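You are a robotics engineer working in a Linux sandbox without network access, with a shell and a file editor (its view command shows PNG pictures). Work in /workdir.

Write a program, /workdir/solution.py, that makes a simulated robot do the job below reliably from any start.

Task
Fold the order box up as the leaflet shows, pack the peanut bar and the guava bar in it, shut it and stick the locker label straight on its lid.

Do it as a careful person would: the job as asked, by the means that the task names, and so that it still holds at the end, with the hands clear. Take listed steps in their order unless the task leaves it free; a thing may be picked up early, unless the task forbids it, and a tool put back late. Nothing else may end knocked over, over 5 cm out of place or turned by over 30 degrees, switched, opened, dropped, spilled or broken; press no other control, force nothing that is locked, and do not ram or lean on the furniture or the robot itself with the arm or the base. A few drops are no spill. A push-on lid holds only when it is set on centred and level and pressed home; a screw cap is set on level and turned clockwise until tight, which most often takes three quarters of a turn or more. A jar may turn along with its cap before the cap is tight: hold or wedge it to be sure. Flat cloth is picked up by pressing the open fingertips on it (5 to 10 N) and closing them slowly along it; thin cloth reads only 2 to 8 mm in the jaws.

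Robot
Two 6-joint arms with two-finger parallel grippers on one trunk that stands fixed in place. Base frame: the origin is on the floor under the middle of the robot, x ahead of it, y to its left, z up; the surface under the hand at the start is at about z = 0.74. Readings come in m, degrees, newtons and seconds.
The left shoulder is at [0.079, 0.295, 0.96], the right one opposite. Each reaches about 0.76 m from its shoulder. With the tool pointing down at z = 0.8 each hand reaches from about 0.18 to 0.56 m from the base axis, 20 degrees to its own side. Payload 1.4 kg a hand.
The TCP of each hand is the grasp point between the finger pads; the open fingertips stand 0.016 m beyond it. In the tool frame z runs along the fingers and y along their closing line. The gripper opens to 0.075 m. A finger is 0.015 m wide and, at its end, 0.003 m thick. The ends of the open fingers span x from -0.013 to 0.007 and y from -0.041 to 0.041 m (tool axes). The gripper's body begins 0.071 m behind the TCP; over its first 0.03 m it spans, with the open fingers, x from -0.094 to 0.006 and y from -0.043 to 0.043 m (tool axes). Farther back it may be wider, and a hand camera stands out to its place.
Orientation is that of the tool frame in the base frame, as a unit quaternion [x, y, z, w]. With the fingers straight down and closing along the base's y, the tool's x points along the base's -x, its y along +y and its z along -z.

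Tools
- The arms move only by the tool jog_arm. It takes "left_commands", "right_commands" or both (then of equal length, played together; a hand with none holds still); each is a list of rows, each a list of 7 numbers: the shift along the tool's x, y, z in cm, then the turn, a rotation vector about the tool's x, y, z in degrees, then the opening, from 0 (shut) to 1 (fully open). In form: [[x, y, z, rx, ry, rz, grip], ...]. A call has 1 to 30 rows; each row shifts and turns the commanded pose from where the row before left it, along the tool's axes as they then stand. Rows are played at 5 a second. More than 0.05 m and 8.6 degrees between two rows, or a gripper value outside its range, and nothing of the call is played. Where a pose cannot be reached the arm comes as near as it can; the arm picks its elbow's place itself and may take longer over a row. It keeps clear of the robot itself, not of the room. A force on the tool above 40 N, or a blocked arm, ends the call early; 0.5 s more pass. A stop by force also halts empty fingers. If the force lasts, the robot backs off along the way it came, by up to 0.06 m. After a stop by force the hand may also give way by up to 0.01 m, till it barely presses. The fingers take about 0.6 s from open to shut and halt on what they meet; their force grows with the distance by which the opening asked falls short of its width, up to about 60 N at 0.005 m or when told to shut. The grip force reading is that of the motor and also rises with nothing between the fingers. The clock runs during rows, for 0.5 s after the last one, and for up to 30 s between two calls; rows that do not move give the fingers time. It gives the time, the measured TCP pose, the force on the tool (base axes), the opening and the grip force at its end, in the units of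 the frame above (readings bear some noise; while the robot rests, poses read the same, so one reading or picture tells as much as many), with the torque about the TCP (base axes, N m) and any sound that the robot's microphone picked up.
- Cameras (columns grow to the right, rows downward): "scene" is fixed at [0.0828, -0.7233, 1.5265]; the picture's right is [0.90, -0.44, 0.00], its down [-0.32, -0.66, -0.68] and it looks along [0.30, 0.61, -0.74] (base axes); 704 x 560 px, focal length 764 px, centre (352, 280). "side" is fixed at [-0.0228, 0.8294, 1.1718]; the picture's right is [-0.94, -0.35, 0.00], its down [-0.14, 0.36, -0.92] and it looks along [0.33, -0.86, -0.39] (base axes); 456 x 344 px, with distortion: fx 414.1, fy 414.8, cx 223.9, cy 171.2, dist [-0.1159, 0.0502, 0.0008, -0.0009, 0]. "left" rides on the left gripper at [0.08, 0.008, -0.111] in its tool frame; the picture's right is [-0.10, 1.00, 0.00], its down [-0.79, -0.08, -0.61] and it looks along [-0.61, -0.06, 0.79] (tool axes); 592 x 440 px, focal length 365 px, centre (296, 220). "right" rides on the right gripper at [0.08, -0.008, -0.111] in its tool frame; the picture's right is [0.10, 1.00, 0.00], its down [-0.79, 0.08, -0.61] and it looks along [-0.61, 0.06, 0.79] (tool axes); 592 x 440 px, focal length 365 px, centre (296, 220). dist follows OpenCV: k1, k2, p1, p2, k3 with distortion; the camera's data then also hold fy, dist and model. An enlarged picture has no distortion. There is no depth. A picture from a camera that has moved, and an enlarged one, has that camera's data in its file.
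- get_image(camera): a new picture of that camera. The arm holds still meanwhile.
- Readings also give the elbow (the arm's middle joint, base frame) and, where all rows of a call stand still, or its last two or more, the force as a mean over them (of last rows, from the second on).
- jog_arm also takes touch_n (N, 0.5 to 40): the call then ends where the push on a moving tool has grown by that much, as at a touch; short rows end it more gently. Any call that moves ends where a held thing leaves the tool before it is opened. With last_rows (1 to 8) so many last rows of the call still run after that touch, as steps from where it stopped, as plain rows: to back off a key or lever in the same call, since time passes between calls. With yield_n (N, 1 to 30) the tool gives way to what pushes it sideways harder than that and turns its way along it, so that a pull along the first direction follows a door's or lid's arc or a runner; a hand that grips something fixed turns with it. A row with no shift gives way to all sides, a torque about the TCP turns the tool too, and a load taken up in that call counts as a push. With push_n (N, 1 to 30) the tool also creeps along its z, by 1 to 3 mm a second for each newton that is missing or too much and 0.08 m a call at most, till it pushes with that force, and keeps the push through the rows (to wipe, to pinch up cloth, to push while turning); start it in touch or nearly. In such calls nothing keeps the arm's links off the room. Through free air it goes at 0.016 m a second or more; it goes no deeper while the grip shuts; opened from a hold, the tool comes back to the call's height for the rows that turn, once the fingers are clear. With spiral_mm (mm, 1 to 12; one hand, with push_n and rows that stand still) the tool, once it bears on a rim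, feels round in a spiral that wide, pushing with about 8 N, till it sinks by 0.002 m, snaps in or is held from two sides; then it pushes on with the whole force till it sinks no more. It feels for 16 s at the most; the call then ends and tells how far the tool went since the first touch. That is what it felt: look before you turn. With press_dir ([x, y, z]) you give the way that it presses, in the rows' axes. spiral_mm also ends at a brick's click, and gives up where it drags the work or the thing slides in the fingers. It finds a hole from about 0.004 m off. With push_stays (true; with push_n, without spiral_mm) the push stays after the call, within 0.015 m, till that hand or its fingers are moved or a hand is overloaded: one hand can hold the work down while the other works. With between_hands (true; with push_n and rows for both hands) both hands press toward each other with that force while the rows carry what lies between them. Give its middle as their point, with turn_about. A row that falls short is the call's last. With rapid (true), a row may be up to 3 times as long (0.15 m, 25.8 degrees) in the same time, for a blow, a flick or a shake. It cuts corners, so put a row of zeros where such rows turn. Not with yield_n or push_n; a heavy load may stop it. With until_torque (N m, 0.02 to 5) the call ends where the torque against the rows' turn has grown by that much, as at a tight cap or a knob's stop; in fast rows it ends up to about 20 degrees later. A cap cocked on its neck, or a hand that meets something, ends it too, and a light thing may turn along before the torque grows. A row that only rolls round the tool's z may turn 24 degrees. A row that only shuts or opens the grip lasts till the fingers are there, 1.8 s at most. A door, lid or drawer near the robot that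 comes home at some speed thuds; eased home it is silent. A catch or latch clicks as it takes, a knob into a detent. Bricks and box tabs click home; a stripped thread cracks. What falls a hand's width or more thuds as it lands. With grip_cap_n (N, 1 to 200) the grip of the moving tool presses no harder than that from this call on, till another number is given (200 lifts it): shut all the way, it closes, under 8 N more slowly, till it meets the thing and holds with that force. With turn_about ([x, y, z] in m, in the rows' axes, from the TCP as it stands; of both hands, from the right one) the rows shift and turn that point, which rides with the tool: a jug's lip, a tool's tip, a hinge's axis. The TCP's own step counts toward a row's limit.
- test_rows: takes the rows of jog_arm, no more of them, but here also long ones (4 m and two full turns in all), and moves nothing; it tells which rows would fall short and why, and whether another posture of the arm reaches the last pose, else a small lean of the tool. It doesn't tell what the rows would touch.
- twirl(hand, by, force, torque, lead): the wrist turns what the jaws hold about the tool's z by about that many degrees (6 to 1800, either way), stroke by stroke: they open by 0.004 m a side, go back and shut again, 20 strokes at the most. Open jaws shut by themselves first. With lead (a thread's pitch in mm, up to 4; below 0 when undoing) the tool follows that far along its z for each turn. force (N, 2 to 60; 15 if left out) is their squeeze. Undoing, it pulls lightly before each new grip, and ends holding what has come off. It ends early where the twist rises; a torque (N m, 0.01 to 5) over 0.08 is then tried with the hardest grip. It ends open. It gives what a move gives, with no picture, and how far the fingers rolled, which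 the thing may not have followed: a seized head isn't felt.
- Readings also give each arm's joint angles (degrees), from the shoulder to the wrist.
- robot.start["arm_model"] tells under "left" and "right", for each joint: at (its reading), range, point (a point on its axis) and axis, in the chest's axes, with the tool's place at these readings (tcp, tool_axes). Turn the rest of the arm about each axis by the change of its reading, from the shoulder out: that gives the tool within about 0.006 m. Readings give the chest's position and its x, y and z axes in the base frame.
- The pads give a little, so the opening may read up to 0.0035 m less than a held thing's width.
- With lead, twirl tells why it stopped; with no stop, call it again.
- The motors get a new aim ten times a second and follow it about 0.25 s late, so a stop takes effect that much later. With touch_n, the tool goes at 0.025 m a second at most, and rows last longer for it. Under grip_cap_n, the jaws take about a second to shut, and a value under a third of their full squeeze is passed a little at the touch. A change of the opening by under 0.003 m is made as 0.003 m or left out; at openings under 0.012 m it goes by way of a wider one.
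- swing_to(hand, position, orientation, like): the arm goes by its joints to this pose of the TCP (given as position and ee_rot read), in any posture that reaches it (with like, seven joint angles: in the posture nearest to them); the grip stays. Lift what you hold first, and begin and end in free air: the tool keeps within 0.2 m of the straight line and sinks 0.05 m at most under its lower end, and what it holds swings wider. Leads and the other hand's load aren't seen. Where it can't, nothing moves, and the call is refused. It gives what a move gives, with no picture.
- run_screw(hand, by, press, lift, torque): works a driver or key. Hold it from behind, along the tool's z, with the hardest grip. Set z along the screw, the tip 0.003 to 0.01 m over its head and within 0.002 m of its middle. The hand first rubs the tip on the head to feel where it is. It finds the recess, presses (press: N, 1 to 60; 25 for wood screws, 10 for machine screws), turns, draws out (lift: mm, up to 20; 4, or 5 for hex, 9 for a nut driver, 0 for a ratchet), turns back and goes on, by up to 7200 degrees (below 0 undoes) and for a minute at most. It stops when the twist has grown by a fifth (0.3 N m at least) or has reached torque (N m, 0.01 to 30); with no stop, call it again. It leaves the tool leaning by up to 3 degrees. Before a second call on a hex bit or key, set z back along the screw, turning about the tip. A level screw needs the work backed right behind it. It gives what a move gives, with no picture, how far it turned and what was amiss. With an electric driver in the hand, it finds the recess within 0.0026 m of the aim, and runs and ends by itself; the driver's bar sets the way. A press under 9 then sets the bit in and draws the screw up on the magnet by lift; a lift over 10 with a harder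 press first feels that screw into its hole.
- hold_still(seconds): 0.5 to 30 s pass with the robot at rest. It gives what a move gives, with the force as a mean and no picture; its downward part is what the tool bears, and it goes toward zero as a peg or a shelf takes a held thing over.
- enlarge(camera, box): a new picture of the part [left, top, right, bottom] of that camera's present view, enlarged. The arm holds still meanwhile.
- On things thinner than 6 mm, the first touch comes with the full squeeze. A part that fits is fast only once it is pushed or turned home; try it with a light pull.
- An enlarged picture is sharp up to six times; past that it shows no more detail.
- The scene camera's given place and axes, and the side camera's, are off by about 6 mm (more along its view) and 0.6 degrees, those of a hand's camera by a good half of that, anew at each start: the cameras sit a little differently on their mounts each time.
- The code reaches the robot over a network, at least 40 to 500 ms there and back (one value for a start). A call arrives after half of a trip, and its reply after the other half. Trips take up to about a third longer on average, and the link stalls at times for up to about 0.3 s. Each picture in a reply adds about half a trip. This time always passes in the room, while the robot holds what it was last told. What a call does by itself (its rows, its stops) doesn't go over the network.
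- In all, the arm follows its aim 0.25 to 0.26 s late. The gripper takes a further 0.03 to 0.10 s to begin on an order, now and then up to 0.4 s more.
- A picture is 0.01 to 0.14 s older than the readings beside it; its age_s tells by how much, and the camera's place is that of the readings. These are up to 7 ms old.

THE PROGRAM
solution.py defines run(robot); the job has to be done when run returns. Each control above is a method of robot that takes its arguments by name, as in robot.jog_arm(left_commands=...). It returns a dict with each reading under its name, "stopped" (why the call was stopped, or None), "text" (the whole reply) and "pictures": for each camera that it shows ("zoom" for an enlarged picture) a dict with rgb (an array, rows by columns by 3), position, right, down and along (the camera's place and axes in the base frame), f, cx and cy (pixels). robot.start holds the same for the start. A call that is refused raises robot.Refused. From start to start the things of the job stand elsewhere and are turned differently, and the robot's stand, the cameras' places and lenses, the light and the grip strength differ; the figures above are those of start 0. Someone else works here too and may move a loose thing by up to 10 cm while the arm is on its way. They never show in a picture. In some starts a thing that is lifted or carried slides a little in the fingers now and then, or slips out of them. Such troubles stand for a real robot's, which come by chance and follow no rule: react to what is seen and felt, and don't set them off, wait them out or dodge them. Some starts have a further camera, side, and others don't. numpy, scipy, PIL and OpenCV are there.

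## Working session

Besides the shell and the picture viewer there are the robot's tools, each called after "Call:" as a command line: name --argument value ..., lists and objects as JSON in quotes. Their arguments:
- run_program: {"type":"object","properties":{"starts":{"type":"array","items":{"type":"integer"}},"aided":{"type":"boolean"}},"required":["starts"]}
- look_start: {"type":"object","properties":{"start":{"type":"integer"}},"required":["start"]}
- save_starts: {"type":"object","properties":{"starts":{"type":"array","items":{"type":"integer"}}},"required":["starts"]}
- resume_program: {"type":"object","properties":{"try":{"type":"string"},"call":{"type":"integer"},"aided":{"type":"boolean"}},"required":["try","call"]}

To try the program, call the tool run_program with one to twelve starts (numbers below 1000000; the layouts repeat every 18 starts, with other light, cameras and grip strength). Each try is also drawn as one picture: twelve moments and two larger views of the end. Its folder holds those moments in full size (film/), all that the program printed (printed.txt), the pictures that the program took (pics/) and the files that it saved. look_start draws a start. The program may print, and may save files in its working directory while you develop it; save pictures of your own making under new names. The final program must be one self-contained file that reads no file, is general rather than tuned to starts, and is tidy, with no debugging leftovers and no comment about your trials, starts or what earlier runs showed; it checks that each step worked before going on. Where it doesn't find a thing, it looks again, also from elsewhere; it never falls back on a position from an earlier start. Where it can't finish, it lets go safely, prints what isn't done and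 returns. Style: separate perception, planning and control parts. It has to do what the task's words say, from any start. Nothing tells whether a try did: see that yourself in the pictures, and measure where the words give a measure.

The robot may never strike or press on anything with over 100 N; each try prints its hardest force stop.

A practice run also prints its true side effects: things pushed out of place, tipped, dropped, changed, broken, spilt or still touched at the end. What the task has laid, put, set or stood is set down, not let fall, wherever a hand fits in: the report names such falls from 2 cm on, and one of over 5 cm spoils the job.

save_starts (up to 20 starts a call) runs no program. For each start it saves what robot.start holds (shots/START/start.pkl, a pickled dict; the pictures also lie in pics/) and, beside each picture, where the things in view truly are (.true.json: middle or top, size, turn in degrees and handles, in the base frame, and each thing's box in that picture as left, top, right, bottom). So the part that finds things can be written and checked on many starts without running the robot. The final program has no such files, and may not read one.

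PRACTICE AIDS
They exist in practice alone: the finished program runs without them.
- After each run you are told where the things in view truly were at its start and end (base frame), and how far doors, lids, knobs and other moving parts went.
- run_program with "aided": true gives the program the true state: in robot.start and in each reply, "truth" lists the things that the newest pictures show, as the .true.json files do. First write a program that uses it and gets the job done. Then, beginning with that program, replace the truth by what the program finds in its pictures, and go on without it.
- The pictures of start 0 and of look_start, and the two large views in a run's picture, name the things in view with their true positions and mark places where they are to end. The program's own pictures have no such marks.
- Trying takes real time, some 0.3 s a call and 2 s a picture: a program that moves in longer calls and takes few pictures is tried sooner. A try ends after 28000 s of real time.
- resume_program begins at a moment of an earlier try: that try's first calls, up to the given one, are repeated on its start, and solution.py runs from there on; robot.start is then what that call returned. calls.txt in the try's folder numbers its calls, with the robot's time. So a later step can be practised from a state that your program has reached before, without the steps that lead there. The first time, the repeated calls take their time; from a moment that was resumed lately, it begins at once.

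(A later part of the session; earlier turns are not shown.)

```bash
cd /workdir && cat src/f0_hands.py src/f1_moves.py
```

```text
DOWN = np.diag([-1.0, 1.0, -1.0])


def hand(heading, lean=(0.0, 0.0)):
    """A hand's orientation: its body lies toward the heading from its fingers, and its wrist
    leans by so many degrees toward x and y."""
    return rotvec(np.radians([-lean[1], lean[0], 0.0])) @ rot(Z, heading) @ DOWN


def leans(*sizes, count=8):
    return [size * np.array([cos(a), sin(a)]) for size in sizes for a in np.arange(count if size else 1) * 360 / count]


def standing(R, point, opening=0.0):
    """The tip pose above a point at which the lowest corner of the fingers is at its height."""
    return pose(R, point + Z * (max(-0.006 * R[2, 0], 0.006 * R[2, 0]) + (opening / 2 + 0.003) * abs(R[2, 1])))


class Hands:
    """Planned moves of the two hands."""

    HOLD_FORCE = 20.0

    def __init__(self, body, world):
        self.body, self.world, self.arms = body, world, body.arms
        self.planner = Planner(world, body.arms)
        self.holding = None
        self.gripping = None

    def travel(self, side, goal, opening=None, load=None):
        arm = self.arms[side]
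        opening = arm.aimed_opening if opening is None else opening
        joints, _ = self.planner.way(side, goal, max(opening, arm.opening), load)
        tips = arm.chain.forward(joints)
        progress = np.r_[0, np.cumsum([max(d / 0.03, a / 6.5) for d, a in map(gap, tips[:-1], tips[1:])])]
        count = int(progress[-1]) + 2
        marks = np.r_[np.arange(1, count - 1), count - 1.3, count - 1] / (count - 1) * progress[-1]
        joints = np.array([np.interp(marks, progress, column) for column in joints.T]).T
        openings = np.interp(marks, [0, progress[-1] * 0.8 + 1e-9], [arm.aimed_opening, opening])
        arm.trim = np.zeros(6)
        self.body.follow(**{side: [Step(tip, o, pace=0.04) for tip, o in zip(arm.chain.forward(joints), openings)]})

    def park(self, side):
        goal = pose(hand(0), (0.30, SIGN[side] * 0.38, 0.93))
        if gap(self.arms[side].aim, goal)[0] > 0.01:
            self.travel(side, goal)

    def holds(self, spots):
        """Ways to press the box down at any of the spots (box frame, mm). A spot that also has a
        direction is pressed with open fingers that stand apart that way."""
        box, options = self.world.box, []
        for spot in spots:
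            point = apply(box, np.array(spot[:3]) * MM)
            if len(spot) == 3:
                opening, hands = 0.0, [hand(*way) for way in product(range(-150, 180, 30), leans(0, 20, 35))]
            else:
                opening, hands = 0.06, [box[:3, :3] @ rot(Z, spot[3] + turn) @ hand(0, (lean, 0))
                                        for turn, lean in product((90, -90), range(-40, 41, 10))]
            for R in hands:
                tip = standing(R, point, opening)
                steps = [Step(shifted(tip, 0.04 * Z), opening), Step(shifted(tip, 0.004 * Z), opening),
                         Step(tip, opening, pace=0.003), Step(tip, opening, -self.HOLD_FORCE * Z)]
                options += [Move(side, steps, 1.3 * (1 - R[2, 2] ** 2), spot) for side in SIDES]
        if self.holding and self.holding.note in spots:
            options.append(replace(self.holding, cost=-0.3))
        return options

    def make_room(self, move):
        """Parks the other arm if the move would come near it."""
        arm, other = self.arms[move.side], self.arms[OTHER[move.side]]
        q = arm.chain.inverse(np.array([step.tip for step in move.steps]))
        q = np.vstack([np.linspace(arm.true_joints, q[0], 5)[1:], q])
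        if ball_gaps(arm_balls(arm.chain, q, np.full(len(q), WIDEST)),
                     arm_balls(other.chain, other.true_joints, other.opening)).min() < 0.06:
            self.park(other.side)

    def take_hold(self, hold):
        if self.holding and self.holding.side == hold.side and self.holding.steps is hold.steps:
            return
        self.let_go()
        if not self.gripping:
            self.make_room(hold)
        self.travel(hold.side, hold.steps[0].tip, hold.steps[0].opening)
        self.body.follow(**{hold.side: hold.steps[1:]})
        self.holding = hold

    def let_go(self):
        if self.holding:
            hold, self.holding = self.holding, None
            self.body.follow(**{hold.side: [hold.steps[-2], hold.steps[0]]})

    def prepare(self, moves, touched, spots):
        """Chooses among the moves, holds the box down for it and brings its hand to its start."""
        move, hold = self.planner.best_with_hold(moves, touched, self.holds(spots))
        self.take_hold(hold)
        self.travel(move.side, move.steps[0].tip, move.steps[0].opening)
        return move

    def lead(self, side, steps):
        first = 0
        for last, step in enumerate(steps):
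            if step.exact or step.dwell or last == len(steps) - 1:
                self.body.follow(**{side: steps[first:last + 1]}, **self._bracing(side, steps[first:last + 1]))
                first = last + 1
            if step.exact:
                self.body.settle(side)
            if step.dwell:
                self.body.call("hold_still", seconds=step.dwell)

    def _bracing(self, side, steps):
        """Steps for the holding hand, which takes up a part of the other's sideways push."""
        if not self.holding or self.holding.side == side:
            return {}
        held = self.holding.steps[-1]
        pushes = [step.push * [0.5, 0.5, 0] for step in steps]
        return {OTHER[side]: [replace(held, push=held.push - p / max(1, np.linalg.norm(p) / 6)) for p in pushes]}

    def perform(self, move):
        self.lead(move.side, move.steps[1:])
class Hinge:
    """A crease as it stands in the room. Angle 0 is in line with the parent panel."""

    def __init__(self, world, name, **moved):
        panel = PANELS[name]
        frame = world.frames(**moved).get(panel.parent, world.box)
        self.name, self.pivot = name, apply(frame, panel.pivot)
        self.axis, self.outward, self.up = (frame[:3, :3] @ d for d in (panel.axis, panel.outward, Z))
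        self.moment = world.crease_strength * np.ptp(panel.outline @ panel.axis)

    def ray(self, angle):
        return cos(angle) * self.outward + sin(angle) * self.up

    def point(self, along, radius, angle, above=0.0):
        return self.pivot + (along * self.axis + radius * self.ray(angle) + above * self.ray(angle + 90)) * MM

    def resistance(self, angle, radius):
        """The force with which the crease is bent on, at this angle and radius."""
        return self.moment / (radius * MM) * self.ray(angle + 90)

    def state(self, angle):
        """The creases with this one at the angle; under a tipped bottom the back wall stays flat."""
        return {self.name: angle, **({"back": angle} if self.name == "bottom" else {})}


def astride(hinge, angle, flip, slant=0.0):
    """A hand that points down a panel at this angle with a finger on either face, leaning by
    the slant along the crease. Flip tells which finger is on the upper face."""
    y, z = flip * hinge.ray(angle + 90), -cos(slant) * hinge.ray(angle) - sin(slant) * hinge.axis
    return np.column_stack([np.cross(y, z), y, z])


def drawn_back(tip, by):
    return tip @ pose(p=(0.0, 0.0, -by))


@dataclass
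class OuterFinger:
    """An open hand over a panel's free edge that works it with the pad of its outer finger.
    The tilt is the hand's lean away from the crease; lengths are in mm."""
    hinge: Hinge
    width: float
    along: float
    flip: int
    slant: float = 0.0

    def step(self, point, tilt, opening, **more):
        R = astride(self.hinge, 90 - tilt, self.flip, self.slant)
        return Step(shifted(standing(R, point), self.flip * R[:, 1] * opening * MM / 2), opening * MM, **more)

    def bite(self, angle, press=7.0):
        """The fingertip comes down beside the flat panel, bears against its cut edge and
        carries that up until the crease has given; it then lets the panel down again."""
        hinge = self.hinge

        def at(beyond, lifted=0.0, above=-2.0, **more):
            return self.step(hinge.point(self.along, self.width + beyond, lifted, above), 7, 55, **more)

        def carrying(lifted, effort, force=press):
            push = effort * hinge.resistance(lifted, self.width) - force * hinge.ray(lifted)
            return at(-1, lifted, push=push, angles=hinge.state(lifted), pace=0.007)

        return [at(8, above=30), at(8, above=8, exact=True), at(7, push=-2.5 * Z, pace=0.003),
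                at(0, push=-1.5 * Z - 9 * hinge.outward), at(-1, push=-1.5 * Z - 9 * hinge.outward),
                at(-1, push=-1.5 * Z - press * hinge.outward),
                *(carrying(a, min(1.2, a / 12)) for a in span(3, angle, 11)),
                carrying(angle / 2, 0.3, press / 2), carrying(angle / 3, 0, 0), at(10, angle / 3)]

    def under(self, angle, tilt, overlap, opening, effort=1.0, press=0.0, clear=0.0, **more):
        """The finger behind the panel at this angle, reaching past its edge by the overlap."""
        hinge, radius = self.hinge, self.width
        if angle < 90 - tilt:
            point = hinge.point(self.along, radius, angle, -1.5) - overlap * MM * hinge.ray(90 - tilt)
        else:
            radius -= overlap
            point = hinge.point(self.along, radius, angle, -1.5)
        push = effort * hinge.resistance(angle, radius) - press * hinge.ray(angle)
        return self.step(point + clear * MM * hinge.outward, tilt, opening, push=push, angles=hinge.state(angle), **more)


def carried(world, name, grip, states, pace=0.008):
    """The steps of a hand that pinches a panel while the creases go through these states."""
    held = inv(world.frames(**grip.angles)[name]) @ grip.tip
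    return [Step(world.frames(**state)[name] @ held, 0.0, angles=state, pace=pace) for state in states]


def first_folds(world):
    """Ways to break both wall creases while the back wall is held down: the bottom is tipped up
    by the front wall's edge, then the front wall is pinched and bent as the bottom goes down."""
    hinge, moves = Hinge(world, "bottom"), []
    for side, along, flip in product(SIDES, (-70, -50, -30, 30, 50, 70), (1, -1)):
        finger = OuterFinger(hinge, 171.8, along, flip)
        steps = finger.bite(34)
        steps += [finger.under(7, 10, 18, 55, 0, clear=10), finger.under(7, 10, 18, 55, 0, 3),
                  finger.under(20, 14, 18, 55, 0.5, 3), finger.under(35, 22, 20, 50, 1, 2),
                  finger.under(55, 35, 26, 30), finger.under(55, 35, 26, 3), finger.under(55, 35, 26, 0)]
        states = [{"bottom": tipped, "back": tipped, "front": bent}
                  for tipped, bent in ((55, 0), (68, 0), (55, 15), (35, 45), (15, 75), (15, 85), (25, 65), (35, 50))]
        folds = carried(world, "front", steps[-2], states)
        folds[1].dwell = folds[5].dwell = 5.0
        steps += folds
        moves.append(Move(side, steps, 0.0, (along, flip)))
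    return moves


def finger_hull(opening=0.0):
    """Points along the edges of the two fingers, from the tip pose."""
    depth = np.arange(0, 66, 4.0)
    thick = np.interp(depth, [0, 25, 65], [3, 7, 24]) + opening / MM / 2
    return MM * np.vstack([np.column_stack([x + 0 * depth, s * thick, -depth])
                           for x in (6, -6 - 0.73 * depth) for s in (1, -1)])


FINGER_END = finger_hull()[finger_hull()[:, 2] == 0]


def against(frame, name, tip, away, face=-1):
    """The tip pose, backed away just so far that shut fingers stay off the panel's lower (-1) or
    upper face; and the point of the blank at which they then touch it."""
    corners = cv2.convexHull(PANELS[name].outline[:, :2].astype(np.float32))[:, 0]
    edges = np.roll(corners, -1, axis=0) - corners
    inward = np.column_stack([-edges[:, 1], edges[:, 0]])
    shifts = np.outer(np.arange(0, 0.05, 0.001), away)
    hull = apply(inv(frame) @ tip, finger_hull()) + (shifts @ frame[:3, :3])[:, None]
    covered = (hull[..., :2] @ inward.T >= (corners * inward).sum(axis=1)).all(axis=-1)
    sunk = np.where(covered, CARD / 2 - face * hull[..., 2], -1.0)
    free = np.argmin(np.r_[sunk.max(axis=1)[:-1] > 0, False])
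    last = max(free - 1, 0)
    return shifted(tip, shifts[free]), hull[last, sunk[last] > sunk[last].max() - 0.002].mean(axis=0)


def pushing(world, hinge, R, along, radius, angle, effort=1.0, clear=0.0, face=-1, **more):
    """The step at which shut fingers bear on a panel at this angle, at about this radius."""
    away = face * hinge.ray(max(angle, 90) + 90)
    tip = standing(R, hinge.point(along, radius * min(1.0, 0.3 + angle / 100), angle))
    tip = against(world.frames(**hinge.state(angle))[hinge.name], hinge.name, tip, away, face)[0]
    return Step(shifted(tip, clear * MM * away), 0.0, -face * effort * hinge.resistance(angle, radius), hinge.state(angle), **more)


SETTING = 9.0  # seconds in which a crease that is held bent loses what it will of its spring
KEPT = 0.6  # the share of its angle that it keeps after that


def span(start, end, stride):
    return np.linspace(start, end, int(abs(end - start) / stride) + 2)


def there_and_back(start, goal, stride=20):
    """The angles through which a crease is bent and let back, and the share of its strength with which it resists."""
    out, home = span(start, goal, stride), span(goal, max(start, KEPT * goal - 8), 1.5 * stride)[1:]
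    efforts = np.r_[np.minimum(1, (out - start) / max(12, 0.6 * start)), (home - home[-1]) / (goal - home[-1]) * 0.7]
    return list(zip(np.r_[out, home], efforts, np.r_[out == goal, 0 * home] * SETTING))


def front_wall_folds(world, goal):
    hinge, moves, course = Hinge(world, "front"), [], there_and_back(world.angles["front"], goal)
    for heading, lean, along in product(range(-180, 180, 30), product((-12, -25), (-25, 0, 25)), (-40, 40)):
        R = world.box[:3, :3] @ hand(heading, lean)
        first, last = (pushing(world, hinge, R, along, 45, course[i][0], 0, 12) for i in (0, -1))
        steps = [Step(shifted(first.tip, 0.045 * Z)), first]
        steps += [pushing(world, hinge, R, along, 45, angle, effort, dwell=dwell) for angle, effort, dwell in course]
        steps += [last, replace(last, tip=shifted(last.tip, 0.04 * Z))]
        moves += [Move(side, steps, 0.0, (heading, lean, along)) for side in SIDES]
    return moves


def back_wall_folds(world, goal):
    """Ways to swing the back wall over by the lid, which is still stiff on it: shut fingers come
    from the side and get behind the tuck flap."""
    hinge, moves, course = Hinge(world, "back"), [], there_and_back(world.angles["back"], goal)
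    states = [{"back": angle, "lid": world.angles["lid"] + 7 * effort} for angle, effort, _ in course]
    frames = [world.frames(**state)["tuck"] for state in states]
    for side, heading, ahead in product(SIDES, range(-150, 180, 30), (0, 15, 30)):
        steps, cost = [], 0.0
        for (angle, effort, dwell), state, frame in zip(course, states, frames):
            lean = (-ahead * (1 - angle / 180), SIGN[side] * np.interp(angle, [30, 90, 140], [60, 50, 40]))
            tip = pose(world.box[:3, :3] @ hand(heading, lean), apply(frame, [0.245, SIGN[side] * 0.042, 0]))
            steps.append(Step(against(frame, "tuck", tip, -frame[:3, 2])[0], 0.0, effort * hinge.resistance(angle, 188),
                              state, 0.015, dwell=dwell))
            cost = max(cost, (gap(tip, steps[-1].tip)[0] / 0.03) ** 2)
        first, last = (shifted(steps[i].tip, -0.015 * frames[i][:3, 2]) for i in (0, -1))
        aside = 0.055 * SIGN[side] * world.box[:3, 1]
        steps = ([Step(shifted(first, aside + 0.02 * Z)), Step(shifted(first, 0.8 * aside)), Step(first)] + steps
                 + [Step(tip, angles=states[-1], pace=0.015) for tip in (last, shifted(last, aside))])
        moves.append(Move(side, steps, cost, (heading, ahead)))
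    return moves


# The left hand's heading and lean as it sweeps an ear from 0 to 150 degrees, clear of lid and wing
EAR_SWEEPS = {"front": [(60, -12, 0), (45, -18, 0), (30, -20, 8), (15, -20, 16), (15, -20, 24), (15, -14, 24), (15, -12, 24)],
              "back": [(0, -18, 48), (0, -26, 45), (0, -35, 35), (0, -35, 32), (-10, -32, 30), (-25, -32, 16), (-35, -32, 12)]}


def ear_folds(world, name, goal):
    """Ways to sweep an ear round its upright crease with shut fingers; at the back they pass under the wing."""
    side, wall, _ = name.split()
    rear, mirror = (1.0 if wall == "back" else -1.0), SIGN[side]
    course, moves = there_and_back(world.angles[name], goal, 22), []
    states = [{name: angle, wall: np.interp(angle, [0, 25, 90, 150], [world.angles[wall], 85, 82, 68])} for angle, _, _ in course]
    frames = [world.frames(**state)[name] for state in states]
    for turn, upright in product((0, -15, 15), (0, 8)):
        steps = []
        for (angle, effort, dwell), state, frame in zip(course, states, frames):
            heading, ahead, out = (np.interp(angle, np.linspace(0, 150, 7), column) for column in zip(*EAR_SWEEPS[wall]))
            R = world.box[:3, :3] @ hand(mirror * (heading + turn), (ahead + upright, mirror * out))
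            point = apply(frame, [rear * 0.066, mirror * 0.09, 0]) + 0.038 * unit(mirror * frame[:3, 1] * [1, 1, 0])
            point[2] = world.table + 0.012
            tip = against(frame, name, standing(R, point), -unit(frame[:3, 2] * [1, 1, 0]))[0]
            steps.append(Step(tip, 0.0, 1.3 * effort * frame[:3, 2], state, dwell=dwell))
        first, last = (shifted(steps[i].tip, -0.012 * frames[i][:3, 2] * [1, 1, 0]) for i in (0, -1))
        clear = 0.035 * (Z + mirror * world.box[:3, 1])
        steps = [Step(shifted(first, clear)), Step(first, exact=True)] + steps
        steps += [Step(tip, angles=steps[-1].angles) for tip in (last, shifted(last, clear))]
        moves.append(Move(side, steps, abs(turn) / 30 + upright / 16, (turn, upright)))
    return moves


def side_lifts(world, side):
    hinge = Hinge(world, side + " outer")
    moves = []
    for flip, slant in product((1, -1), (-15, 0, 15)):
        finger = OuterFinger(hinge, 121.8, 0.0, flip, slant)
        steps = finger.bite(11, 5.0)
        steps += [finger.step(hinge.point(0, 121.8 + beyond, 0, above), 25, 55, push=push, pace=0.004)
                  for beyond, above, push in ((10, 6, 0 * Z), (8, -2, -2 * Z), (-10, -2, -Z - 5 * hinge.outward), (-14, 5, -1 * hinge.outward))]
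        steps += [finger.under(a, 30, 22, 55, e) for a, e in ((25, 1), (45, 1), (65, 1), (45, 0.5), (25, 0))]
        steps += [finger.under(25, 30, 22, 55, 0, clear=30)]
        moves.append(Move(side, steps + [replace(steps[-1], tip=shifted(steps[-1].tip, 0.03 * Z))], (slant / 10) ** 2, (flip, slant)))
    return moves


def side_rolls(world, side):
    """Ways to stand an outer wall up with shut fingers and to roll its inner wall over with one of
    them, while the other comes down behind the outer wall; at last they pinch the two together."""
    outer, top, inner = (side + part for part in (" outer", " top", " inner"))
    hinge, moves = Hinge(world, outer), []
    for flip, ahead, along in product((1, -1), (0, 12, 24), (-10, 0)):
        def facing(tilt):
            return astride(hinge, 90 - tilt, flip, -SIGN[side] * ahead)

        def rising(angle, clear=0.0):
            away = -hinge.ray(angle + 90)
            tip = pose(facing(np.interp(angle, [15, 90], [45, 20])), hinge.point(SIGN[side] * along, 104, angle))
            tip = against(world.frames(**{outer: angle})[inner], inner, tip, unit(away + hinge.outward))[0]
            return Step(shifted(tip, clear * hinge.outward), 0.0, hinge.resistance(angle, 110) * (not clear), {outer: angle}, 0.012)

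        def rolling(bent, backing, **more):
            state = {outer: 90.0, top: bent / 2, inner: bent / 2}
            frame, R = world.frames(**state)[inner], facing(np.interp(bent, [0, 90, 150], [20, 12, 0]))
            pad = apply(frame, [along * MM, SIGN[side] * 0.198, -CARD / 2]) + 0.003 * max(cos(bent), 0) * hinge.outward
            opening = max(0.0, backing * MM - (pad - hinge.pivot) @ hinge.outward)
            return Step(standing(R, pad - flip * R[:, 1] * opening / 2), opening,
                        hinge.moment / 0.043 * frame[:3, 2] * (bent < 130), state, **more)

        start = max(world.angles[outer], 14)
        first = rising(start, 0.025)
        steps = [Step(shifted(first.tip, 0.03 * Z)), first] + [rising(angle) for angle in span(start, 92, 20)]
        steps += [rolling(*stage) for stage in ((30, -10), (60, 5), (90, 20), (115, 18), (135, 6), (160, 2), (180, 1.5))]
        pinch = replace(steps[-1], opening=0.0, dwell=1.0)
        steps += [pinch, replace(steps[-1], opening=0.035), replace(steps[-1], tip=drawn_back(pinch.tip, 0.06), opening=0.035)]
        moves.append(Move(side, steps, (ahead / 40) ** 2, (flip, ahead, along)))
    return moves


def ear_holds(world, side):
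    """Ways to hold both walls upright with one hand: a fingertip comes down on the top edge of
    either ear, and the two draw the ears together as they press them down."""
    def marks(**moved):
        frames = world.frames(**moved)
        return np.array([apply(frames["%s %s ear" % (side, wall)], [u, SIGN[side] * 0.134, 0])
                         for wall, u in (("front", -0.102), ("back", 0.102))])

    def bridging(points, turn, lean, **more):
        across = points[1] - points[0]
        R = rot(Z, np.degrees(np.arctan2(across[1], across[0])) + turn) @ hand(0, (lean, 0))
        return Step(pose(R, points.mean(axis=0) + 0.002 * R[:, 0]), min(np.linalg.norm(across[:2]) - 0.003, WIDEST), **more)

    now, upright, options = marks(), marks(front=91.0, back=91.0), []
    for turn, lean in product((90, -90), (-10, 0, 10)):
        first = bridging(now, turn, lean, pace=0.003)
        steps = [replace(first, tip=shifted(first.tip, 0.035 * Z)), replace(first, tip=shifted(first.tip, 0.01 * Z), exact=True),
                 replace(first, push=-3 * Z), bridging(upright, turn, lean, push=-5 * Z, pace=0.002),
                 bridging(upright, turn, lean, push=-15 * Z, angles={"front": 91.0, "back": 91.0})]
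        options.append(Move(side, steps, (lean / 15) ** 2, "ears"))
    return options


def slides(world, course, spots):
    """Ways to push the box along the table through these poses, with open fingers pressed on it."""
    moves, press = [], 6.0
    for side, spot, heading, lean in product(SIDES, spots, range(-150, 180, 30), (-30, -15, 0, 15, 30)):
        held = standing(rot(Z, heading) @ hand(0, (lean, 0)), np.array([*spot, 1.5]) * MM, 0.07)
        tips = [box @ held for box in [world.box] + course]
        drags = [0.35 * press * unit(b[:3, 3] - a[:3, 3]) for a, b in zip(tips, tips[1:])]
        steps = [Step(shifted(tips[0], 0.04 * Z), 0.07), Step(shifted(tips[0], 0.004 * Z), 0.07), Step(tips[0], 0.07, -press * Z, pace=0.003)]
        steps += [Step(tip, 0.07, drag - press * Z) for tip, drag in zip(tips[1:], drags)]
        steps += [Step(tips[-1], 0.07, -press * Z), Step(tips[-1], 0.07), Step(shifted(tips[-1], 0.04 * Z), 0.07)]
        moves.append(Move(side, steps, (lean / 30) ** 2, (spot, heading, lean)))
    return moves
```

```bash
cd /workdir && cat exp/dev1.py exp/flatfit.py exp/e21.py exp/e22.py exp/e18.py bx.sh out.sh dry.py v.py
```

```text
import pickle, time, os, re, sys, traceback
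from scipy.optimize import least_squares
np.set_printoptions(precision=4,suppress=True,linewidth=200)
DRY=False
TN={'front':'front wall','back':'back wall','lid':'lid','tuck':'tuck flap'}
for _k in SIDES: TN.update({_k+' front ear':_k+' front ear',_k+' back ear':_k+' back ear',_k+' wing':_k+' lid wing',_k+' outer':_k+' outer wall',_k+' top':_k+' wall top',_k+' inner':_k+' inner wall'})
def project(p,P):
    d=(np.asarray(P)-p['position']); z=d@p['along']
    return np.stack([p['cx']+p['f']*(d@p['right'])/z,p['cy']+p['f']*(d@p['down'])/z],-1)
def fingertips(rgb):
    g=cv2.GaussianBlur(rgb[...,0].astype(np.float32),(0,0),.6); up=4
    G=cv2.resize(g,None,fx=up,fy=up,interpolation=cv2.INTER_LINEAR)
    lo=cv2.erode(G,np.ones((21,21))); hi=cv2.dilate(G,np.ones((21,21)))
    m=np.where(hi-lo>40,G<(lo+hi)/2,G<100).astype(np.uint8); m[:int(130*up)]=0; m[260*up:]=0
    cs=sorted(cv2.findContours(m,cv2.RETR_EXTERNAL,cv2.CHAIN_APPROX_NONE)[0],key=cv2.contourArea)[-2:]; o=[]
    for c in cs:
        c=(c[:,0]+.5)/up-.5; y=c[:,1].min(); o.append([c[c[:,1]<y+1.5,0].mean(),y])
    return np.array(sorted(o))
class DevBody(Body):
    n=0; fresh=0
    def __init__(s,robot):
        super().__init__(robot); s.truth={}; s.note(robot.start); s.log=[]; s.res=[]; s.fixed={k:p for k,p in robot.start['pictures'].items() if k not in SIDES}
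    def note(s,r):
        for t in r.get('truth') or []: s.truth[t['name']]=dict(t,n=s.n)
        s.t=r.get('t',getattr(s,'t',0))
    def call(s,name,**kw):
        s.n+=1
        if DRY:
            for a in s.arms.values(): a.q=a.aimed_q.copy(); a.opening=a.aimed_opening
            return dict(stopped=None,text='',pictures={'x':s.fixed['scene']})
        r=super().call(name,**kw); s.note(r)
        if name not in('get_image','enlarge'): s.fresh=s.n
        if name=='jog_arm':
            for k,a in s.arms.items():
                if k+'_commands' in kw and not a.push.any(): s.res.append((s.n,k,a.aimed_q.copy(),a.q.copy(),a.slip.copy(),a.built.inverse(a.command),sys._getframe(3).f_code.co_name))
        if 'left_position' in r:
            for l in r['text'].split('\n'):
                if not l.startswith(('t:','left_','right_','chest','left joints','right joints','stops so')): print('  >>',s.n,l)
        return r
    def pic(s,cam,box=None,tag=''):
        r=s.call('get_image',camera=cam) if box is None else s.call('enlarge',camera=cam,box=[int(b) for b in box])
        p=dict(next(iter(r['pictures'].values()))); p.update(cam=cam,n=s.n,tag=tag,truth=dict(s.truth),arms={k:dict(q=a.q.copy(),slip=a.slip.copy(),tip=a.tip,opening=a.opening) for k,a in s.arms.items()})
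        s.log.append(p); return p
class P(pickle.Pickler):
    def persistent_id(s,o):
        if isinstance(o,type) and globals().get(o.__name__) is o and o.__module__==Body.__module__: return o.__name__
        if o is ROBOT: return 'ROBOT'
class U(pickle.Unpickler):
    def persistent_load(s,i): return globals()[i]
class Dev:
    def __init__(s,robot):
        s.body=DevBody(robot); s.world=World(); s.hands=Hands(s.body,s.world); s.arms=s.body.arms
        s.wb={k:white(p['rgb']) for k,p in robot.start['pictures'].items()}; s.sync()
    def zoom(s,P=(0,0,.03),cam='scene',r=.16,tag=''):
        P=apply(s.world.box,P)+r*np.array([[1,0,0],[-1,0,0],[0,1,0],[0,-1,0],[0,0,1],[0,0,-.3]]); p=s.body.fixed[cam]; uv=project(p,P); h,w=p['rgb'].shape[:2]
        return s.body.pic(cam,[max(0,uv[:,0].min()),max(0,uv[:,1].min()),min(w,uv[:,0].max()),min(h,uv[:,1].max())],tag)
    def truebox(s):
        T=s.body.truth; b=T['order box']; a=b['yaw']+90; c=np.array(b['centre']); A=[];Bq=[]; s.tip=np.degrees(np.arcsin(np.clip((c[2]-.7415)/.0565,0,1))) if b['tilt']>6 and not getattr(s,'flat',0) else 0.; f=lambda u:.0565+(u-.0565)*cos(s.tip)
        if s.world.box is not None:
            a0=np.degrees(np.arctan2(s.world.box[1,0],s.world.box[0,0])); a=a0+wrap(a-a0,180)
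        for n,p in (('left outer wall',(0,.0932)),('right outer wall',(0,-.0932)),('front wall',(-.0565,0)),('back wall',(.0565,0))):
            t=T.get('order box '+n)
            if t and t['n']>=s.body.fresh: A.append(p); Bq.append(t['pivot'][:2])
        A=np.array(A+[(0,0.)]);A[:,0]=f(A[:,0]);Bq=np.array(Bq+[c[:2]])
        if len(A)>3:
            a0,b0=A-A.mean(0),Bq-Bq.mean(0); a2=np.degrees(np.arctan2((a0[:,0]*b0[:,1]-a0[:,1]*b0[:,0]).sum(),(a0*b0).sum())); a+=np.clip(wrap(a2-a),-.5,.5)
        R=rot(Z,a); return pose(R,[*(Bq-A@R[:2,:2].T).mean(0),.7415])
    def sync(s):
        w=s.world; T=s.body.truth
        if DRY: return
        w.box=s.truebox()
        for e,g in (('front',-1),('back',1)):
            for k in SIDES:
                t=T.get(f'order box {k} {e} ear'); o=T.get(f'order box {e} wall')
                if t and o and t['n']>o['n'] and not s.tip and abs(t['axis'][2])>.1:
                    a=np.array(t['axis'])*np.sign(t['axis'][2]); o.update(n=t['n'],now=np.degrees(np.arctan2(a[2],g*a@w.box[:3,0])),pivot=apply(w.box,[g*.0565,0,0]))
        w.angles['bottom']=s.tip; w.angles.update({k:T['order box '+v]['now'] for k,v in TN.items() if 'order box '+v in T})
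        for n in ('peanut bar','guava bar'):
            if n in T: w.things[n]=Block(pose(rot(Z,T[n]['yaw']),T[n]['centre']),np.array(T[n]['size'])/2,.012,2)
        if 'locker label' in T and 'feeder' not in w.things:
            t=T['locker label']; L=pose(rot(Z,t['yaw']),t['centre']); w.things['feeder']=Block(L@pose(p=(0,.048,-.0375)),np.array([.06,.072,.0375]))
    def stale(s,names): return [n for n in names if n in TN and s.body.truth.get('order box '+TN[n],{'n':-1})['n']<s.body.fresh]
    def look(s,*names):
        for i in range(4):
            s.sync(); st=s.stale(names)
            if DRY or not st and s.body.truth['order box']['n']>=s.body.fresh: break
            c=apply(inv(s.world.box)@s.world.frames()[st[0]],PANELS[st[0]].outline.mean(0)) if st else (0,0,0)
            s.zoom(c,cam='scene' if i<2 or 'side' not in s.body.fixed else 'side',r=(.05,.09)[i%2])
        s.sync()
    def show(s,tag='',*sides):
        s.sync(); T=s.body.truth; b=T['order box']; ab=lambda k:''.join(w[0] for w in k.split()) if ' ' in k else k; B=s.world.box
        t=f"{s.body.n} {s.body.t:.0f}s {tag} box {B[0,3]*1e3:.0f},{B[1,3]*1e3:.0f},{np.degrees(np.arctan2(B[1,0],B[0,0])):.1f}{' TILT%d'%b['tilt'] if b['tilt'] else ''} "+' '.join(f"{ab(k)}={v:.0f}"+('?' if s.stale([k]) else '') for k,v in s.world.angles.items() if abs(v)>=1 and not(s.world.is_fast(k) and abs(v-90)<3 and getattr(s,'quiet',0)))
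        for k in sides:
            a=s.arms[k]; r=lambda v:','.join(f'{x:.0f}' for x in v); t+=f" | {k[0]} {r(apply(inv(B),a.tip[:3,3])*1e3)} e{r((a.tip[:3,3]-a.aim[:3,3])*1e3)} w{np.round(a.exerted(),1)}"+(f" o{a.opening*1e3:.1f}" if a.opening>.0005 else '')
        print(re.sub(r'\s+',' ',t))
    def do(s,moves,touched,spots,tag='',each=(),watch=(),pics=()):
        t0=time.process_time()
        try: m=s.hands.prepare(moves,touched,spots)
        except Failure: why(moves); raise
        h=s.hands.holding
        print(f'# {tag} {m.side} {m.note} cost {m.cost:.2f} | hold {h.note} {np.round(-h.steps[0].tip[:2,2],2)} | cpu {time.process_time()-t0:.1f}'.replace('array','').replace('np.float64',''))
        s.steps(m,tag,each,watch,pics); return m
    def steps(s,m,tag='',each=(),watch=(),pics=()):
        if each: s.look(*watch)
        cuts=list(range(1,len(m.steps))) if each is True else sorted({c%len(m.steps) for c in each}|{len(m.steps)-1}); i=1
        for c in cuts:
            s.hands.lead(m.side,m.steps[i:c+1]); i=c+1
            if c in pics or c-len(m.steps) in pics:
                for cam in getattr(s,'cams',['scene']): s.handpic(cam,f'{tag}{c}') if cam in SIDES else s.zoom(cam=cam,tag=f'{tag}{c}')
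            if c==cuts[-1]: s.look(*watch)
            if DRY: s.world.angles.update(m.steps[c].angles); continue
            s.show(f' {tag}{c}',m.side)
    def handpic(s,k,tag='',over=True):
        if DRY: return
        p=s.body.pic(k,tag=tag); s.sync(); a=s.arms[k]; p['C']=a.tip@a.model.mount; p['box']=s.world.box; p['angles']=dict(s.world.angles); p['raw']=p['rgb']
        if over: p['rgb']=draw(p,p['C'],s.world.frames())[...,::-1]
    def need(s,name,lo,hi=200):
        if not DRY and not lo<=s.world.angles[name]<=hi: raise Failure(f'{name} at {s.world.angles[name]}')
    def checkpoint(s,name):
        if DRY: return
        log,s.body.log=s.body.log,[]; P(open(f'ck_{name}.pkl','wb')).dump(s); s.body.log=log; print('CHECKPOINT',name,os.path.basename(os.getcwd()),s.body.n)
    def calibrate(s):
        B=s.world.box; obs=[]; H=s.hands; PV=pose(p=[0,0,.13])
        for k in SIDES: H.park(k)
        for k in SIDES:
            g=SIGN[k]
            for hd,ln,h in [(-20,(10,5),.17),(-90,(0,0),.08),(-90,(-20,25),.04),(-50,(20,0),.03),(0,(-25,0),.05),(10,(0,35),.04),(60,(15,20),.08),(80,(-10,10),.03)]:
                ms=[]
                for du,dv,dh in product((0,.03,.06),(.0,.04,.08,.12,.16),(0,-10,-25)):
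                    R=hand(g*(hd+dh*np.sign(hd)),(ln[0],g*ln[1])); ms.append(Move(k,[Step(pose(R,apply(B,[du,g*dv,h])),.075)],abs(dv-.12)*5+du*3+abs(dh)/30))
                try: m=H.planner.best(ms,())
                except Failure: continue
                H.travel(k,m.steps[0].tip,.075); p=s.body.pic(k); f=flatfit(p,B,s.wb[k])
                if f['inl']>50 and np.median(abs(f['r']))<.3: obs.append((k,p,inv(B)@f['C']@PV,np.linalg.cholesky(np.linalg.inv(f['cov']+np.diag([.0004**2]*3+[.0015**2]*3))).T))
            H.park(k)
        tips={k:fingertips(np.median([o[1]['rgb'] for o in obs if o[0]==k],0)) for k in SIDES}
        def res(x):
            o=[]
            for i,k in enumerate(SIDES):
                m=s.arms[k].model; m.adopt(x[30*i:30*i+30]); O=[q for q in obs if q[0]==k]; p=O[0][1]; q,sl=(np.array([y[1]['arms'][k][n] for y in O]) for n in('q','slip'))
                D=np.array([inv(B@y[2]) for y in O])@m.chain.forward(q+m.error(q,sl))@m.mount@PV
                o+=[((m.values-m.USUAL)/m.SPREAD).ravel(),(proj(m.mount,p,np.array([[.0068,-.0388,-.0025],[.0068,.0388,-.0025]]))-tips[k]).ravel()/.5,np.einsum('nij,nj->ni',[y[3] for y in O],np.c_[D[:,:3,3],log_rot(D[:,:3,:3])]).ravel()]
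            return np.concatenate(o)
        r=least_squares(res,np.tile(ArmModel.USUAL.ravel(),2),max_nfev=5); res(r.x)
        print('cal',len(obs),np.round(r.x[18:23],1),np.round(r.x[48:53],1),'rms %.2f'%r.fun.std())
        for a in s.arms.values(): a.aim=a.tip; a.aimed_q=a.q.copy()
def restore(run,name): return U(open(f'/workdir/runs/{run}/ck_{name}.pkl','rb')).load()
def run(robot):
    global ROBOT,D; ROBOT=robot; D=None
    try: main(robot)
    except Exception as e: print('EXC',repr(e),[(f.name,f.lineno) for f in traceback.extract_tb(e.__traceback__)][1:])
    if D and not DRY: pickle.dump(dict(log=D.body.log,res=D.body.res,models={k:dict(values=a.model.values,given_mount=a.model.given_mount) for k,a in D.arms.items()}),open('log.pkl','wb')); print('\n'*2500)
def why(moves,n=3):
    o=[]
    for m in moves:
        ch=D.arms[m.side].chain; q=ch.inverse(np.array([s.tip for s in m.steps])); j=joint_margin(q); sh=np.nan_to_num(SHELF.gaps(arm_balls(ch,q,np.array([s.opening for s in m.steps]))).min(1),nan=1)
        o.append((min(j.min(),sh.min()*1e3-8),m.side,m.note,'step',int(j.argmin()),np.round(q[j.argmin()]),'shelf',int(sh.argmin()),int(sh.min()*1e3)))
    for e in sorted(o,key=lambda e:-e[0])[:n]: print('  why %.0f'%e[0],*e[1:])
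def explain(d,m,touched=()):
    P=d.hands.planner; ch=d.arms[m.side].chain; q=ch.inverse(np.array([s.tip for s in m.steps])); o={}
    for i,s in enumerate(m.steps):
        g,b=P.gaps(arm_balls(ch,q[i],s.opening),s.angles,touched)
        for n in g:
            if g[n]<b[n].berth: o[n]=min(o.get(n,(99,0)),(int(g[n]*1e3),i))
    print(m.side,str(m.note).replace('np.float64',''),'%.2f'%m.cost,o,'margin %.0f'%joint_margin(P.as_read(m.side,q)).min())
def campose(p): 
    M=np.array([p['right'],p['down'],p['along']]).T; U,_,V=np.linalg.svd(M); return pose(U@V,p['position'])
def white(rgb):
    im=cv2.resize(rgb,None,fx=.25,fy=.25,interpolation=cv2.INTER_AREA).reshape(-1,3).astype(float)+1
    w=np.log(im[:,0]/im[:,2]); h=np.log(im[:,0]/im[:,1])
    ok=(im[:,1]>130)&(im.max(1)<250)&(w<0.3)&(w>-0.2)
    return np.median(w[ok]),np.median(h[ok])
def feats(rgb,wb):
    f=np.log(cv2.GaussianBlur(rgb.astype(np.float32),(0,0),0.7)+4)
    return np.dstack([f[...,1],f[...,0]-f[...,2]-wb[0],f[...,0]-f[...,1]-wb[1]]).astype(np.float32)
def proj(C,p,P):
    d=apply(inv(C),P); z=np.maximum(d[...,2],1e-3); return np.stack([p['cx']+p['f']*d[...,0]/z,p['cy']+p['f']*d[...,1]/z],-1)
EP=np.vstack([q.edge_points for q in PANELS.values()]); EN=np.vstack([q.edge_normals for q in PANELS.values()])
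def dpose(x): return pose(rotvec(x[3:6]),x[:3])
def flatfit(p,B,wb,C=None,ranges=(60,45,30,20,12,8,5,3,3),prior=(0.01,0.07),piv=0.13):
    F=feats(p['rgb'],wb); H,W=F.shape[:2]
    C0=campose(p); C=C0.copy() if C is None else C
    P=apply(B,EP+[0,0,CARD/2]); N=EN@B[:3,:3].T; Pb=apply(B,EP-[0,0,CARD/2])
    PV=pose(p=[0,0,piv]); D=inv(PV)@inv(C0)@C@PV; x=np.r_[D[:3,3],log_rot(D[:3,:3])]
    mk=lambda x:C0@PV@dpose(x)@inv(PV)
    for rg in ranges:
        C=mk(x); uv=proj(C,p,P); t=proj(C,p,P+np.cross(Z,N)*1e-4)-uv; t/=np.linalg.norm(t,axis=1,keepdims=True)+1e-12
        n=np.c_[t[:,1],-t[:,0]]; n*=np.sign(((proj(C,p,P+N*1e-4)-uv)*n).sum(1))[:,None]
        strip=np.maximum(((proj(C,p,Pb)-uv)*n).sum(1),0)
        s=np.arange(-rg-6,rg+18.01,0.5); g=(uv[:,None]+n[:,None]*s[None,:,None]).astype(np.float32)
        S=cv2.remap(F,g[...,0],g[...,1],cv2.INTER_LINEAR,borderMode=cv2.BORDER_CONSTANT,borderValue=(0,-1,0))
        L=S[...,0]; card=(abs(S[...,1]-.4)<.15)&(abs(S[...,2]-.15)<.1)&(L>3.8); tab=(abs(S[...,1])<.2)&(L>4.5)
        i=np.arange(12,12+4*rg+1); o=np.minimum(i[None]+6+np.round(2*strip).astype(int)[:,None],len(s)-1)
        ok=card[:,i-6]&card[:,i-10]&np.take_along_axis(tab,o,1)
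        E=np.exp(L); gr=(E[:,i+1]-E[:,i-1])/E[:,i-6]
        sg=np.where(strip>0.01,-1,1)[:,None]; sc=gr*sg*ok
        if rg>5: sc=np.maximum(sc,(S[:,i-2,1]-S[:,i+2,1])*ok)
        j=(sc*(1-0.5*abs(s[i])/rg)).argmax(1); a=np.arange(len(j)); good=(sc[a,j]>0.04)&(j>0)&(j<len(i)-1)
        if rg<=5: good&=(strip<=0.01)|(strip>2)
        jj=np.clip(j,1,len(i)-2); y0,y1,y2=[(gr*sg)[a,jj+k] for k in (-1,0,1)]
        off=s[i][j]+0.5*np.clip(0.5*(y0-y2)/np.minimum(y0-2*y1+y2,-1e-6),-1,1)*(rg<=5)
        tgt=uv+n*off[:,None]
        Pg,ng,tg=P[good],n[good],tgt[good]
        res=lambda x:((proj(mk(x),p,Pg)-tg)*ng).sum(1)
        for it in range(4):
            r=res(x); J=np.array([(res(x+e*1e-6)-r)/1e-6 for e in np.eye(6)]).T
            sig=max(0.5,rg/6); w=1/(1+(r/sig)**2)/sig**2/10
            Pr=np.diag([1/prior[0]**2]*3+[1/prior[1]**2]*3); A=J.T@(J*w[:,None])
            x=x-np.linalg.solve(A+Pr,J.T@(w*r)+Pr@x)
    r=res(x); C=mk(x)
    return dict(C=C,x=x,r=r,good=good,P=Pg,n=ng,t=tg,cov=np.linalg.inv(A+Pr),strip=strip[good],inl=(abs(r)<1).sum(),vis=((uv>0)&(uv<[W,H])).all(1).sum())
def draw(p,C,frames,col=(0,255,0),im=None,s=1):
    if im is None: im=cv2.resize(np.ascontiguousarray(p['rgb'][...,::-1]),None,fx=s,fy=s)
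    for n,q in PANELS.items():
        for loop in [q.outline]+q.holes:
            P=apply(frames[n],loop)
            if apply(inv(C),P)[:,2].min()<0.01: continue
            cv2.polylines(im,[np.round(((proj(C,p,P)+.5)*s-.5)*8).astype(np.int32)],True,col,1,cv2.LINE_AA,3)
    return im
def main(robot):
    global D
    d=D=restore('048_start4','S1'); w=d.world; H=d.hands; k=H.gripping='left'
    held=inv(w.frames()['front'])@d.arms[k].tip
    w.box=pose(p=(.35,.035,.7415))
    st=[Step(w.frames(bottom=b,front=f)['front']@held) for b,f in ((15,50),(0,62))]
    H.lead(k,st); d.flat=1; d.look('front','back'); d.show('placed',k); w.angles['bottom']=0
    spots=[(10,v,1.5,0) for v in (-190,190)]; F=['front','left front ear','right front ear']; sp2=[(25,v,1.5,90) for v in (-100,-50,50,100)]
    mv,hold=H.planner.best_with_hold([replace(x,steps=[Step(st[-1].tip,.04)]+x.steps) for x in front_wall_folds(w,142) if x.side==k],F,H.holds(sp2)); H.take_hold(hold)
    H.lead(k,[replace(st[-1],opening=.04),Step(drawn_back(st[-1].tip,.045),.04)]); H.gripping=None; d.look('front','back')
    d.do(front_wall_folds(w,142),F,sp2,'S3',each=(-6,),watch=['front','back']); d.checkpoint('S3')
    d.do(back_wall_folds(w,141),['tuck'],spots,'S2',each=(-5,),watch=['back','lid']); d.need('back',70)
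    d.checkpoint('S2')
    for k in SIDES:
        for e in ('front','back'):
            n=f'{k} {e} ear'; d.do(ear_folds(w,n,150),[n],spots+[(0,v,1.5,90) for v in (-100,100)],n,each=(3,5,9),watch=[n,e]); d.need(n,70)
    d.checkpoint('ears')
    d.do(front_wall_folds(w,96),F,spots,'F',watch=F); d.do(back_wall_folds(w,90),['tuck'],spots,'B',watch=['back','lid']); d.checkpoint('re')
    k='left'; W=[k+' outer',k+' top',k+' inner']
    d.do(side_lifts(w,k),W,[(-10,-30,1.5,0),(-10,-50,1.5,0),(-10,-30,1.5,90)],'lift',watch=W); d.need(W[0],8); d.checkpoint('lift')
def main(robot):
    global D
    d=D=restore('050_start4','re'); w=d.world; H=d.hands
    k='left'; W=[k+' outer',k+' top',k+' inner']
    d.do(side_lifts(w,k),W,[(-10,-30,1.5,0),(-10,-50,1.5,0),(-10,-30,1.5,90)],'lift',each=(4,7,10,12,13,14,15,17),watch=W); d.need(W[0],8); d.checkpoint('lift')
    d.do(side_rolls(w,k),W+[k+' front ear',k+' back ear'],[(-10,-30,1.5,0),(-10,-50,1.5,0),(-10,-30,1.5,90),(10,-190,1.5,0)],'roll',(4,6,7,8,9,10,11,12,13,14),W+['back'],(-8,-3))
    d.checkpoint('roll')
def main(robot):
    global D
    d=D=restore('041_start4','lift'); w=d.world; H=d.hands
    k='left'; W=[k+' outer',k+' top',k+' inner']; n='right back ear'; E=[n,'right front ear']
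    d.do(ear_folds(w,n,140),[n,'back'],[(0,50,1.5,0),(0,50,1.5)],n,each=(5,9),watch=[n,'back']); H.let_go(); H.park('left'); d.look(*E); d.checkpoint('ears')
    m=H.planner.best(ear_holds(w,'right'),E); H.travel('right',m.steps[0].tip,m.steps[0].opening); d.steps(m,'hold',True,E,(2,4)); H.holding=m; d.checkpoint('hold')
    m=H.planner.best(side_rolls(w,k),W+[k+' front ear',k+' back ear']); print(m.note,m.cost); H.travel(k,m.steps[0].tip,0.)
    d.steps(m,'roll',(6,8,9,10,11,12,13,14),W+['back'],(-8,-3))
    d.checkpoint('roll')
#!/bin/bash
/workdir/build.sh src/a_geom.py src/b_model.py src/c0_world.py src/c1_armmodel.py src/d_plan.py src/e_ctl.py src/f0_hands.py src/f1_moves.py exp/flatfit.py exp/dev1.py "$@"
#!/bin/bash
d=${1:-$(ls -d /workdir/runs/* | tail -1)}; date +%T; echo $d; grep . $d/printed.txt | cut -c1-260
import sys,os,types; os.chdir('/workdir/tmp')
m=types.ModuleType('sol'); sys.modules['sol']=m; G=m.__dict__; exec(compile(open('/workdir/solution.py').read(),'solution.py','exec'),G)
G['DRY']=True; G['run'](object())
# montage of the tagged pictures of the last run (or given dir); optional tag filter
import sys,glob,pickle; sys.path.insert(0,'/workdir')
import cv2,numpy as np
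d=sorted(glob.glob('/workdir/runs/*'))[-1]; a=sys.argv[1:]
if a and a[0][0].isdigit(): d=glob.glob('/workdir/runs/'+a.pop(0)+'*')[0]
L=[p for p in pickle.load(open(d+'/log.pkl','rb'))['log'] if p['tag'] and (not a or any(x in p['tag'] for x in a))]
n=min(3,len(L)) if len(L)!=4 else 2; W=min(700,1400//n); H=W*3//4; o=np.zeros((H*-(-len(L)//n),W*n,3),np.uint8)
for i,p in enumerate(L):
    im=p['rgb'][...,::-1]; f=min(W/im.shape[1],H/im.shape[0]); im=cv2.resize(im,None,fx=f,fy=f,interpolation=cv2.INTER_AREA)[:H,:W].copy(); cv2.putText(im,p['tag'],(4,16),0,.5,(0,255,255),1)
    o[i//n*H:i//n*H+im.shape[0],i%n*W:i%n*W+im.shape[1]]=im
cv2.imwrite('/workdir/tmp/m.png',o)
```

View /workdir/start0/pics/000_scene.png

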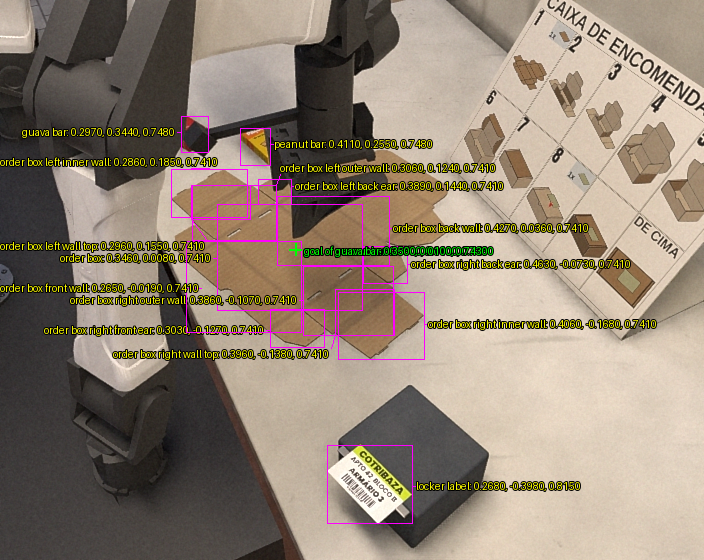

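Call:
resume_program --try "048_start4" --call 53 --aided true

```text
start 4: the program ran to its end; ended at 429 s after 75 calls; force stops 0; side effects: ob box is still touched; picture: runs/056_start4/film.png
truly, at the start (base frame, m): order box middle [0.365, 0.065, 0.741], turned -96.0 degrees; peanut bar middle [0.58, 0.353, 0.748], turned 123.0 degrees; order box inside top [0.369, 0.064, 0.743], turned -96.0 degrees; guava bar middle [0.319, 0.309, 0.748], turned 105.0 degrees; locker label middle [0.524, -0.265, 0.815], turned -123.0 degrees; order box right front ear middle [0.269, -0.04, 0.741], turned to -0.0 degrees (shut 90.0, open 0.0); order box right outer wall middle [0.352, -0.057, 0.741], turned to -0.0 degrees (shut 90.0, open 0.0); order box right wall top middle [0.348, -0.089, 0.741], turned to 0.0 degrees (shut 90.0, open 0.0); order box right inner wall middle [0.345, -0.121, 0.741], turned to 0.0 degrees (shut 90.0, open 0.0); order box front wall middle [0.281, 0.074, 0.741], turned to 0.0 degrees (shut 90.0, open 0.0); order box left front ear middle [0.294, 0.188, 0.741], turned to -0.0 degrees (shut 90.0, open 0.0); order box left inner wall middle [0.386, 0.25, 0.741], turned to 0.0 degrees (shut 90.0, open 0.0); order box left wall top middle [0.382, 0.219, 0.741], turned to 0.0 degrees (shut 90.0, open 0.0); order box left outer wall middle [0.379, 0.186, 0.741], turned to -0.0 degrees (shut 90.0, open 0.0); order box right back ear middle [0.436, -0.059, 0.741], turned to 0.0 degrees (shut 90.0, open 0.0); order box back wall middle [0.45, 0.055, 0.741], turned to -0.0 degrees (shut 90.0, open 0.0)
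truly, at the end (base frame, m): order box middle [0.349, 0.035, 0.741], turned -90.0 degrees; peanut bar middle [0.58, 0.353, 0.748], turned 123.0 degrees; guava bar middle [0.319, 0.309, 0.748], turned 105.0 degrees; locker label middle [0.524, -0.265, 0.815], turned -123.0 degrees; order box front wall middle [0.288, 0.034, 0.77], turned to 80.4 degrees (shut 90.0, open 0.0); order box left inner wall middle [0.348, 0.213, 0.78], turned to 1.4 degrees (shut 90.0, open 0.0); order box right front ear middle [0.313, -0.055, 0.773], turned to 91.1 degrees (shut 90.0, open 0.0); order box right back ear middle [0.386, -0.055, 0.773], turned to 90.6 degrees (shut 90.0, open 0.0); order box back wall middle [0.411, 0.035, 0.77], turned to 79.8 degrees (shut 90.0, open 0.0); order box left wall top middle [0.348, 0.184, 0.766], turned to 1.3 degrees (shut 90.0, open 0.0); order box right outer wall middle [0.35, -0.088, 0.742], turned to 0.0 degrees (shut 90.0, open 0.0); order box left outer wall middle [0.348, 0.155, 0.753], turned to 23.3 degrees (shut 90.0, open 0.0); order box right wall top middle [0.35, -0.12, 0.742], turned to -0.2 degrees (shut 90.0, open 0.0); order box left front ear middle [0.311, 0.128, 0.773], turned to 80.4 degrees (shut 90.0, open 0.0); order box left lid wing middle [0.424, 0.138, 0.854], turned to 0.0 degrees (shut 90.0, open 0.0); order box left back ear middle [0.385, 0.125, 0.773], turned to 89.9 degrees (shut 90.0, open 0.0)
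truly, parts that move: order box right front ear turns from 90 (shut) to 0 (open) degrees: -0 at the start, -7 to 154.1 on the way, 91.1 at the end; order box right outer wall turns from 90 (shut) to 0 (open) degrees: -0 at the start, -0 to 1 on the way, 0 at the end; order box right wall top turns from 90 (shut) to 0 (open) degrees: 0 at the start, -0.2 to 0 on the way, -0.2 at the end; order box right inner wall turns from 90 (shut) to 0 (open) degrees: 0 at the start, 0 to 0.2 on the way, 0.2 at the end; order box front wall turns from 90 (shut) to 0 (open) degrees: 0 at the start, 0 to 138.2 on the way, 80.4 at the end; order box left front ear turns from 90 (shut) to 0 (open) degrees: -0 at the start, -7 to 156.8 on the way, 80.4 at the end; order box left inner wall turns from 90 (shut) to 0 (open) degrees: 0 at the start, 0 to 5 on the way, 1.4 at the end; order box left wall top turns from 90 (shut) to 0 (open) degrees: 0 at the start, -0.2 to 5.4 on the way, 1.3 at the end
```

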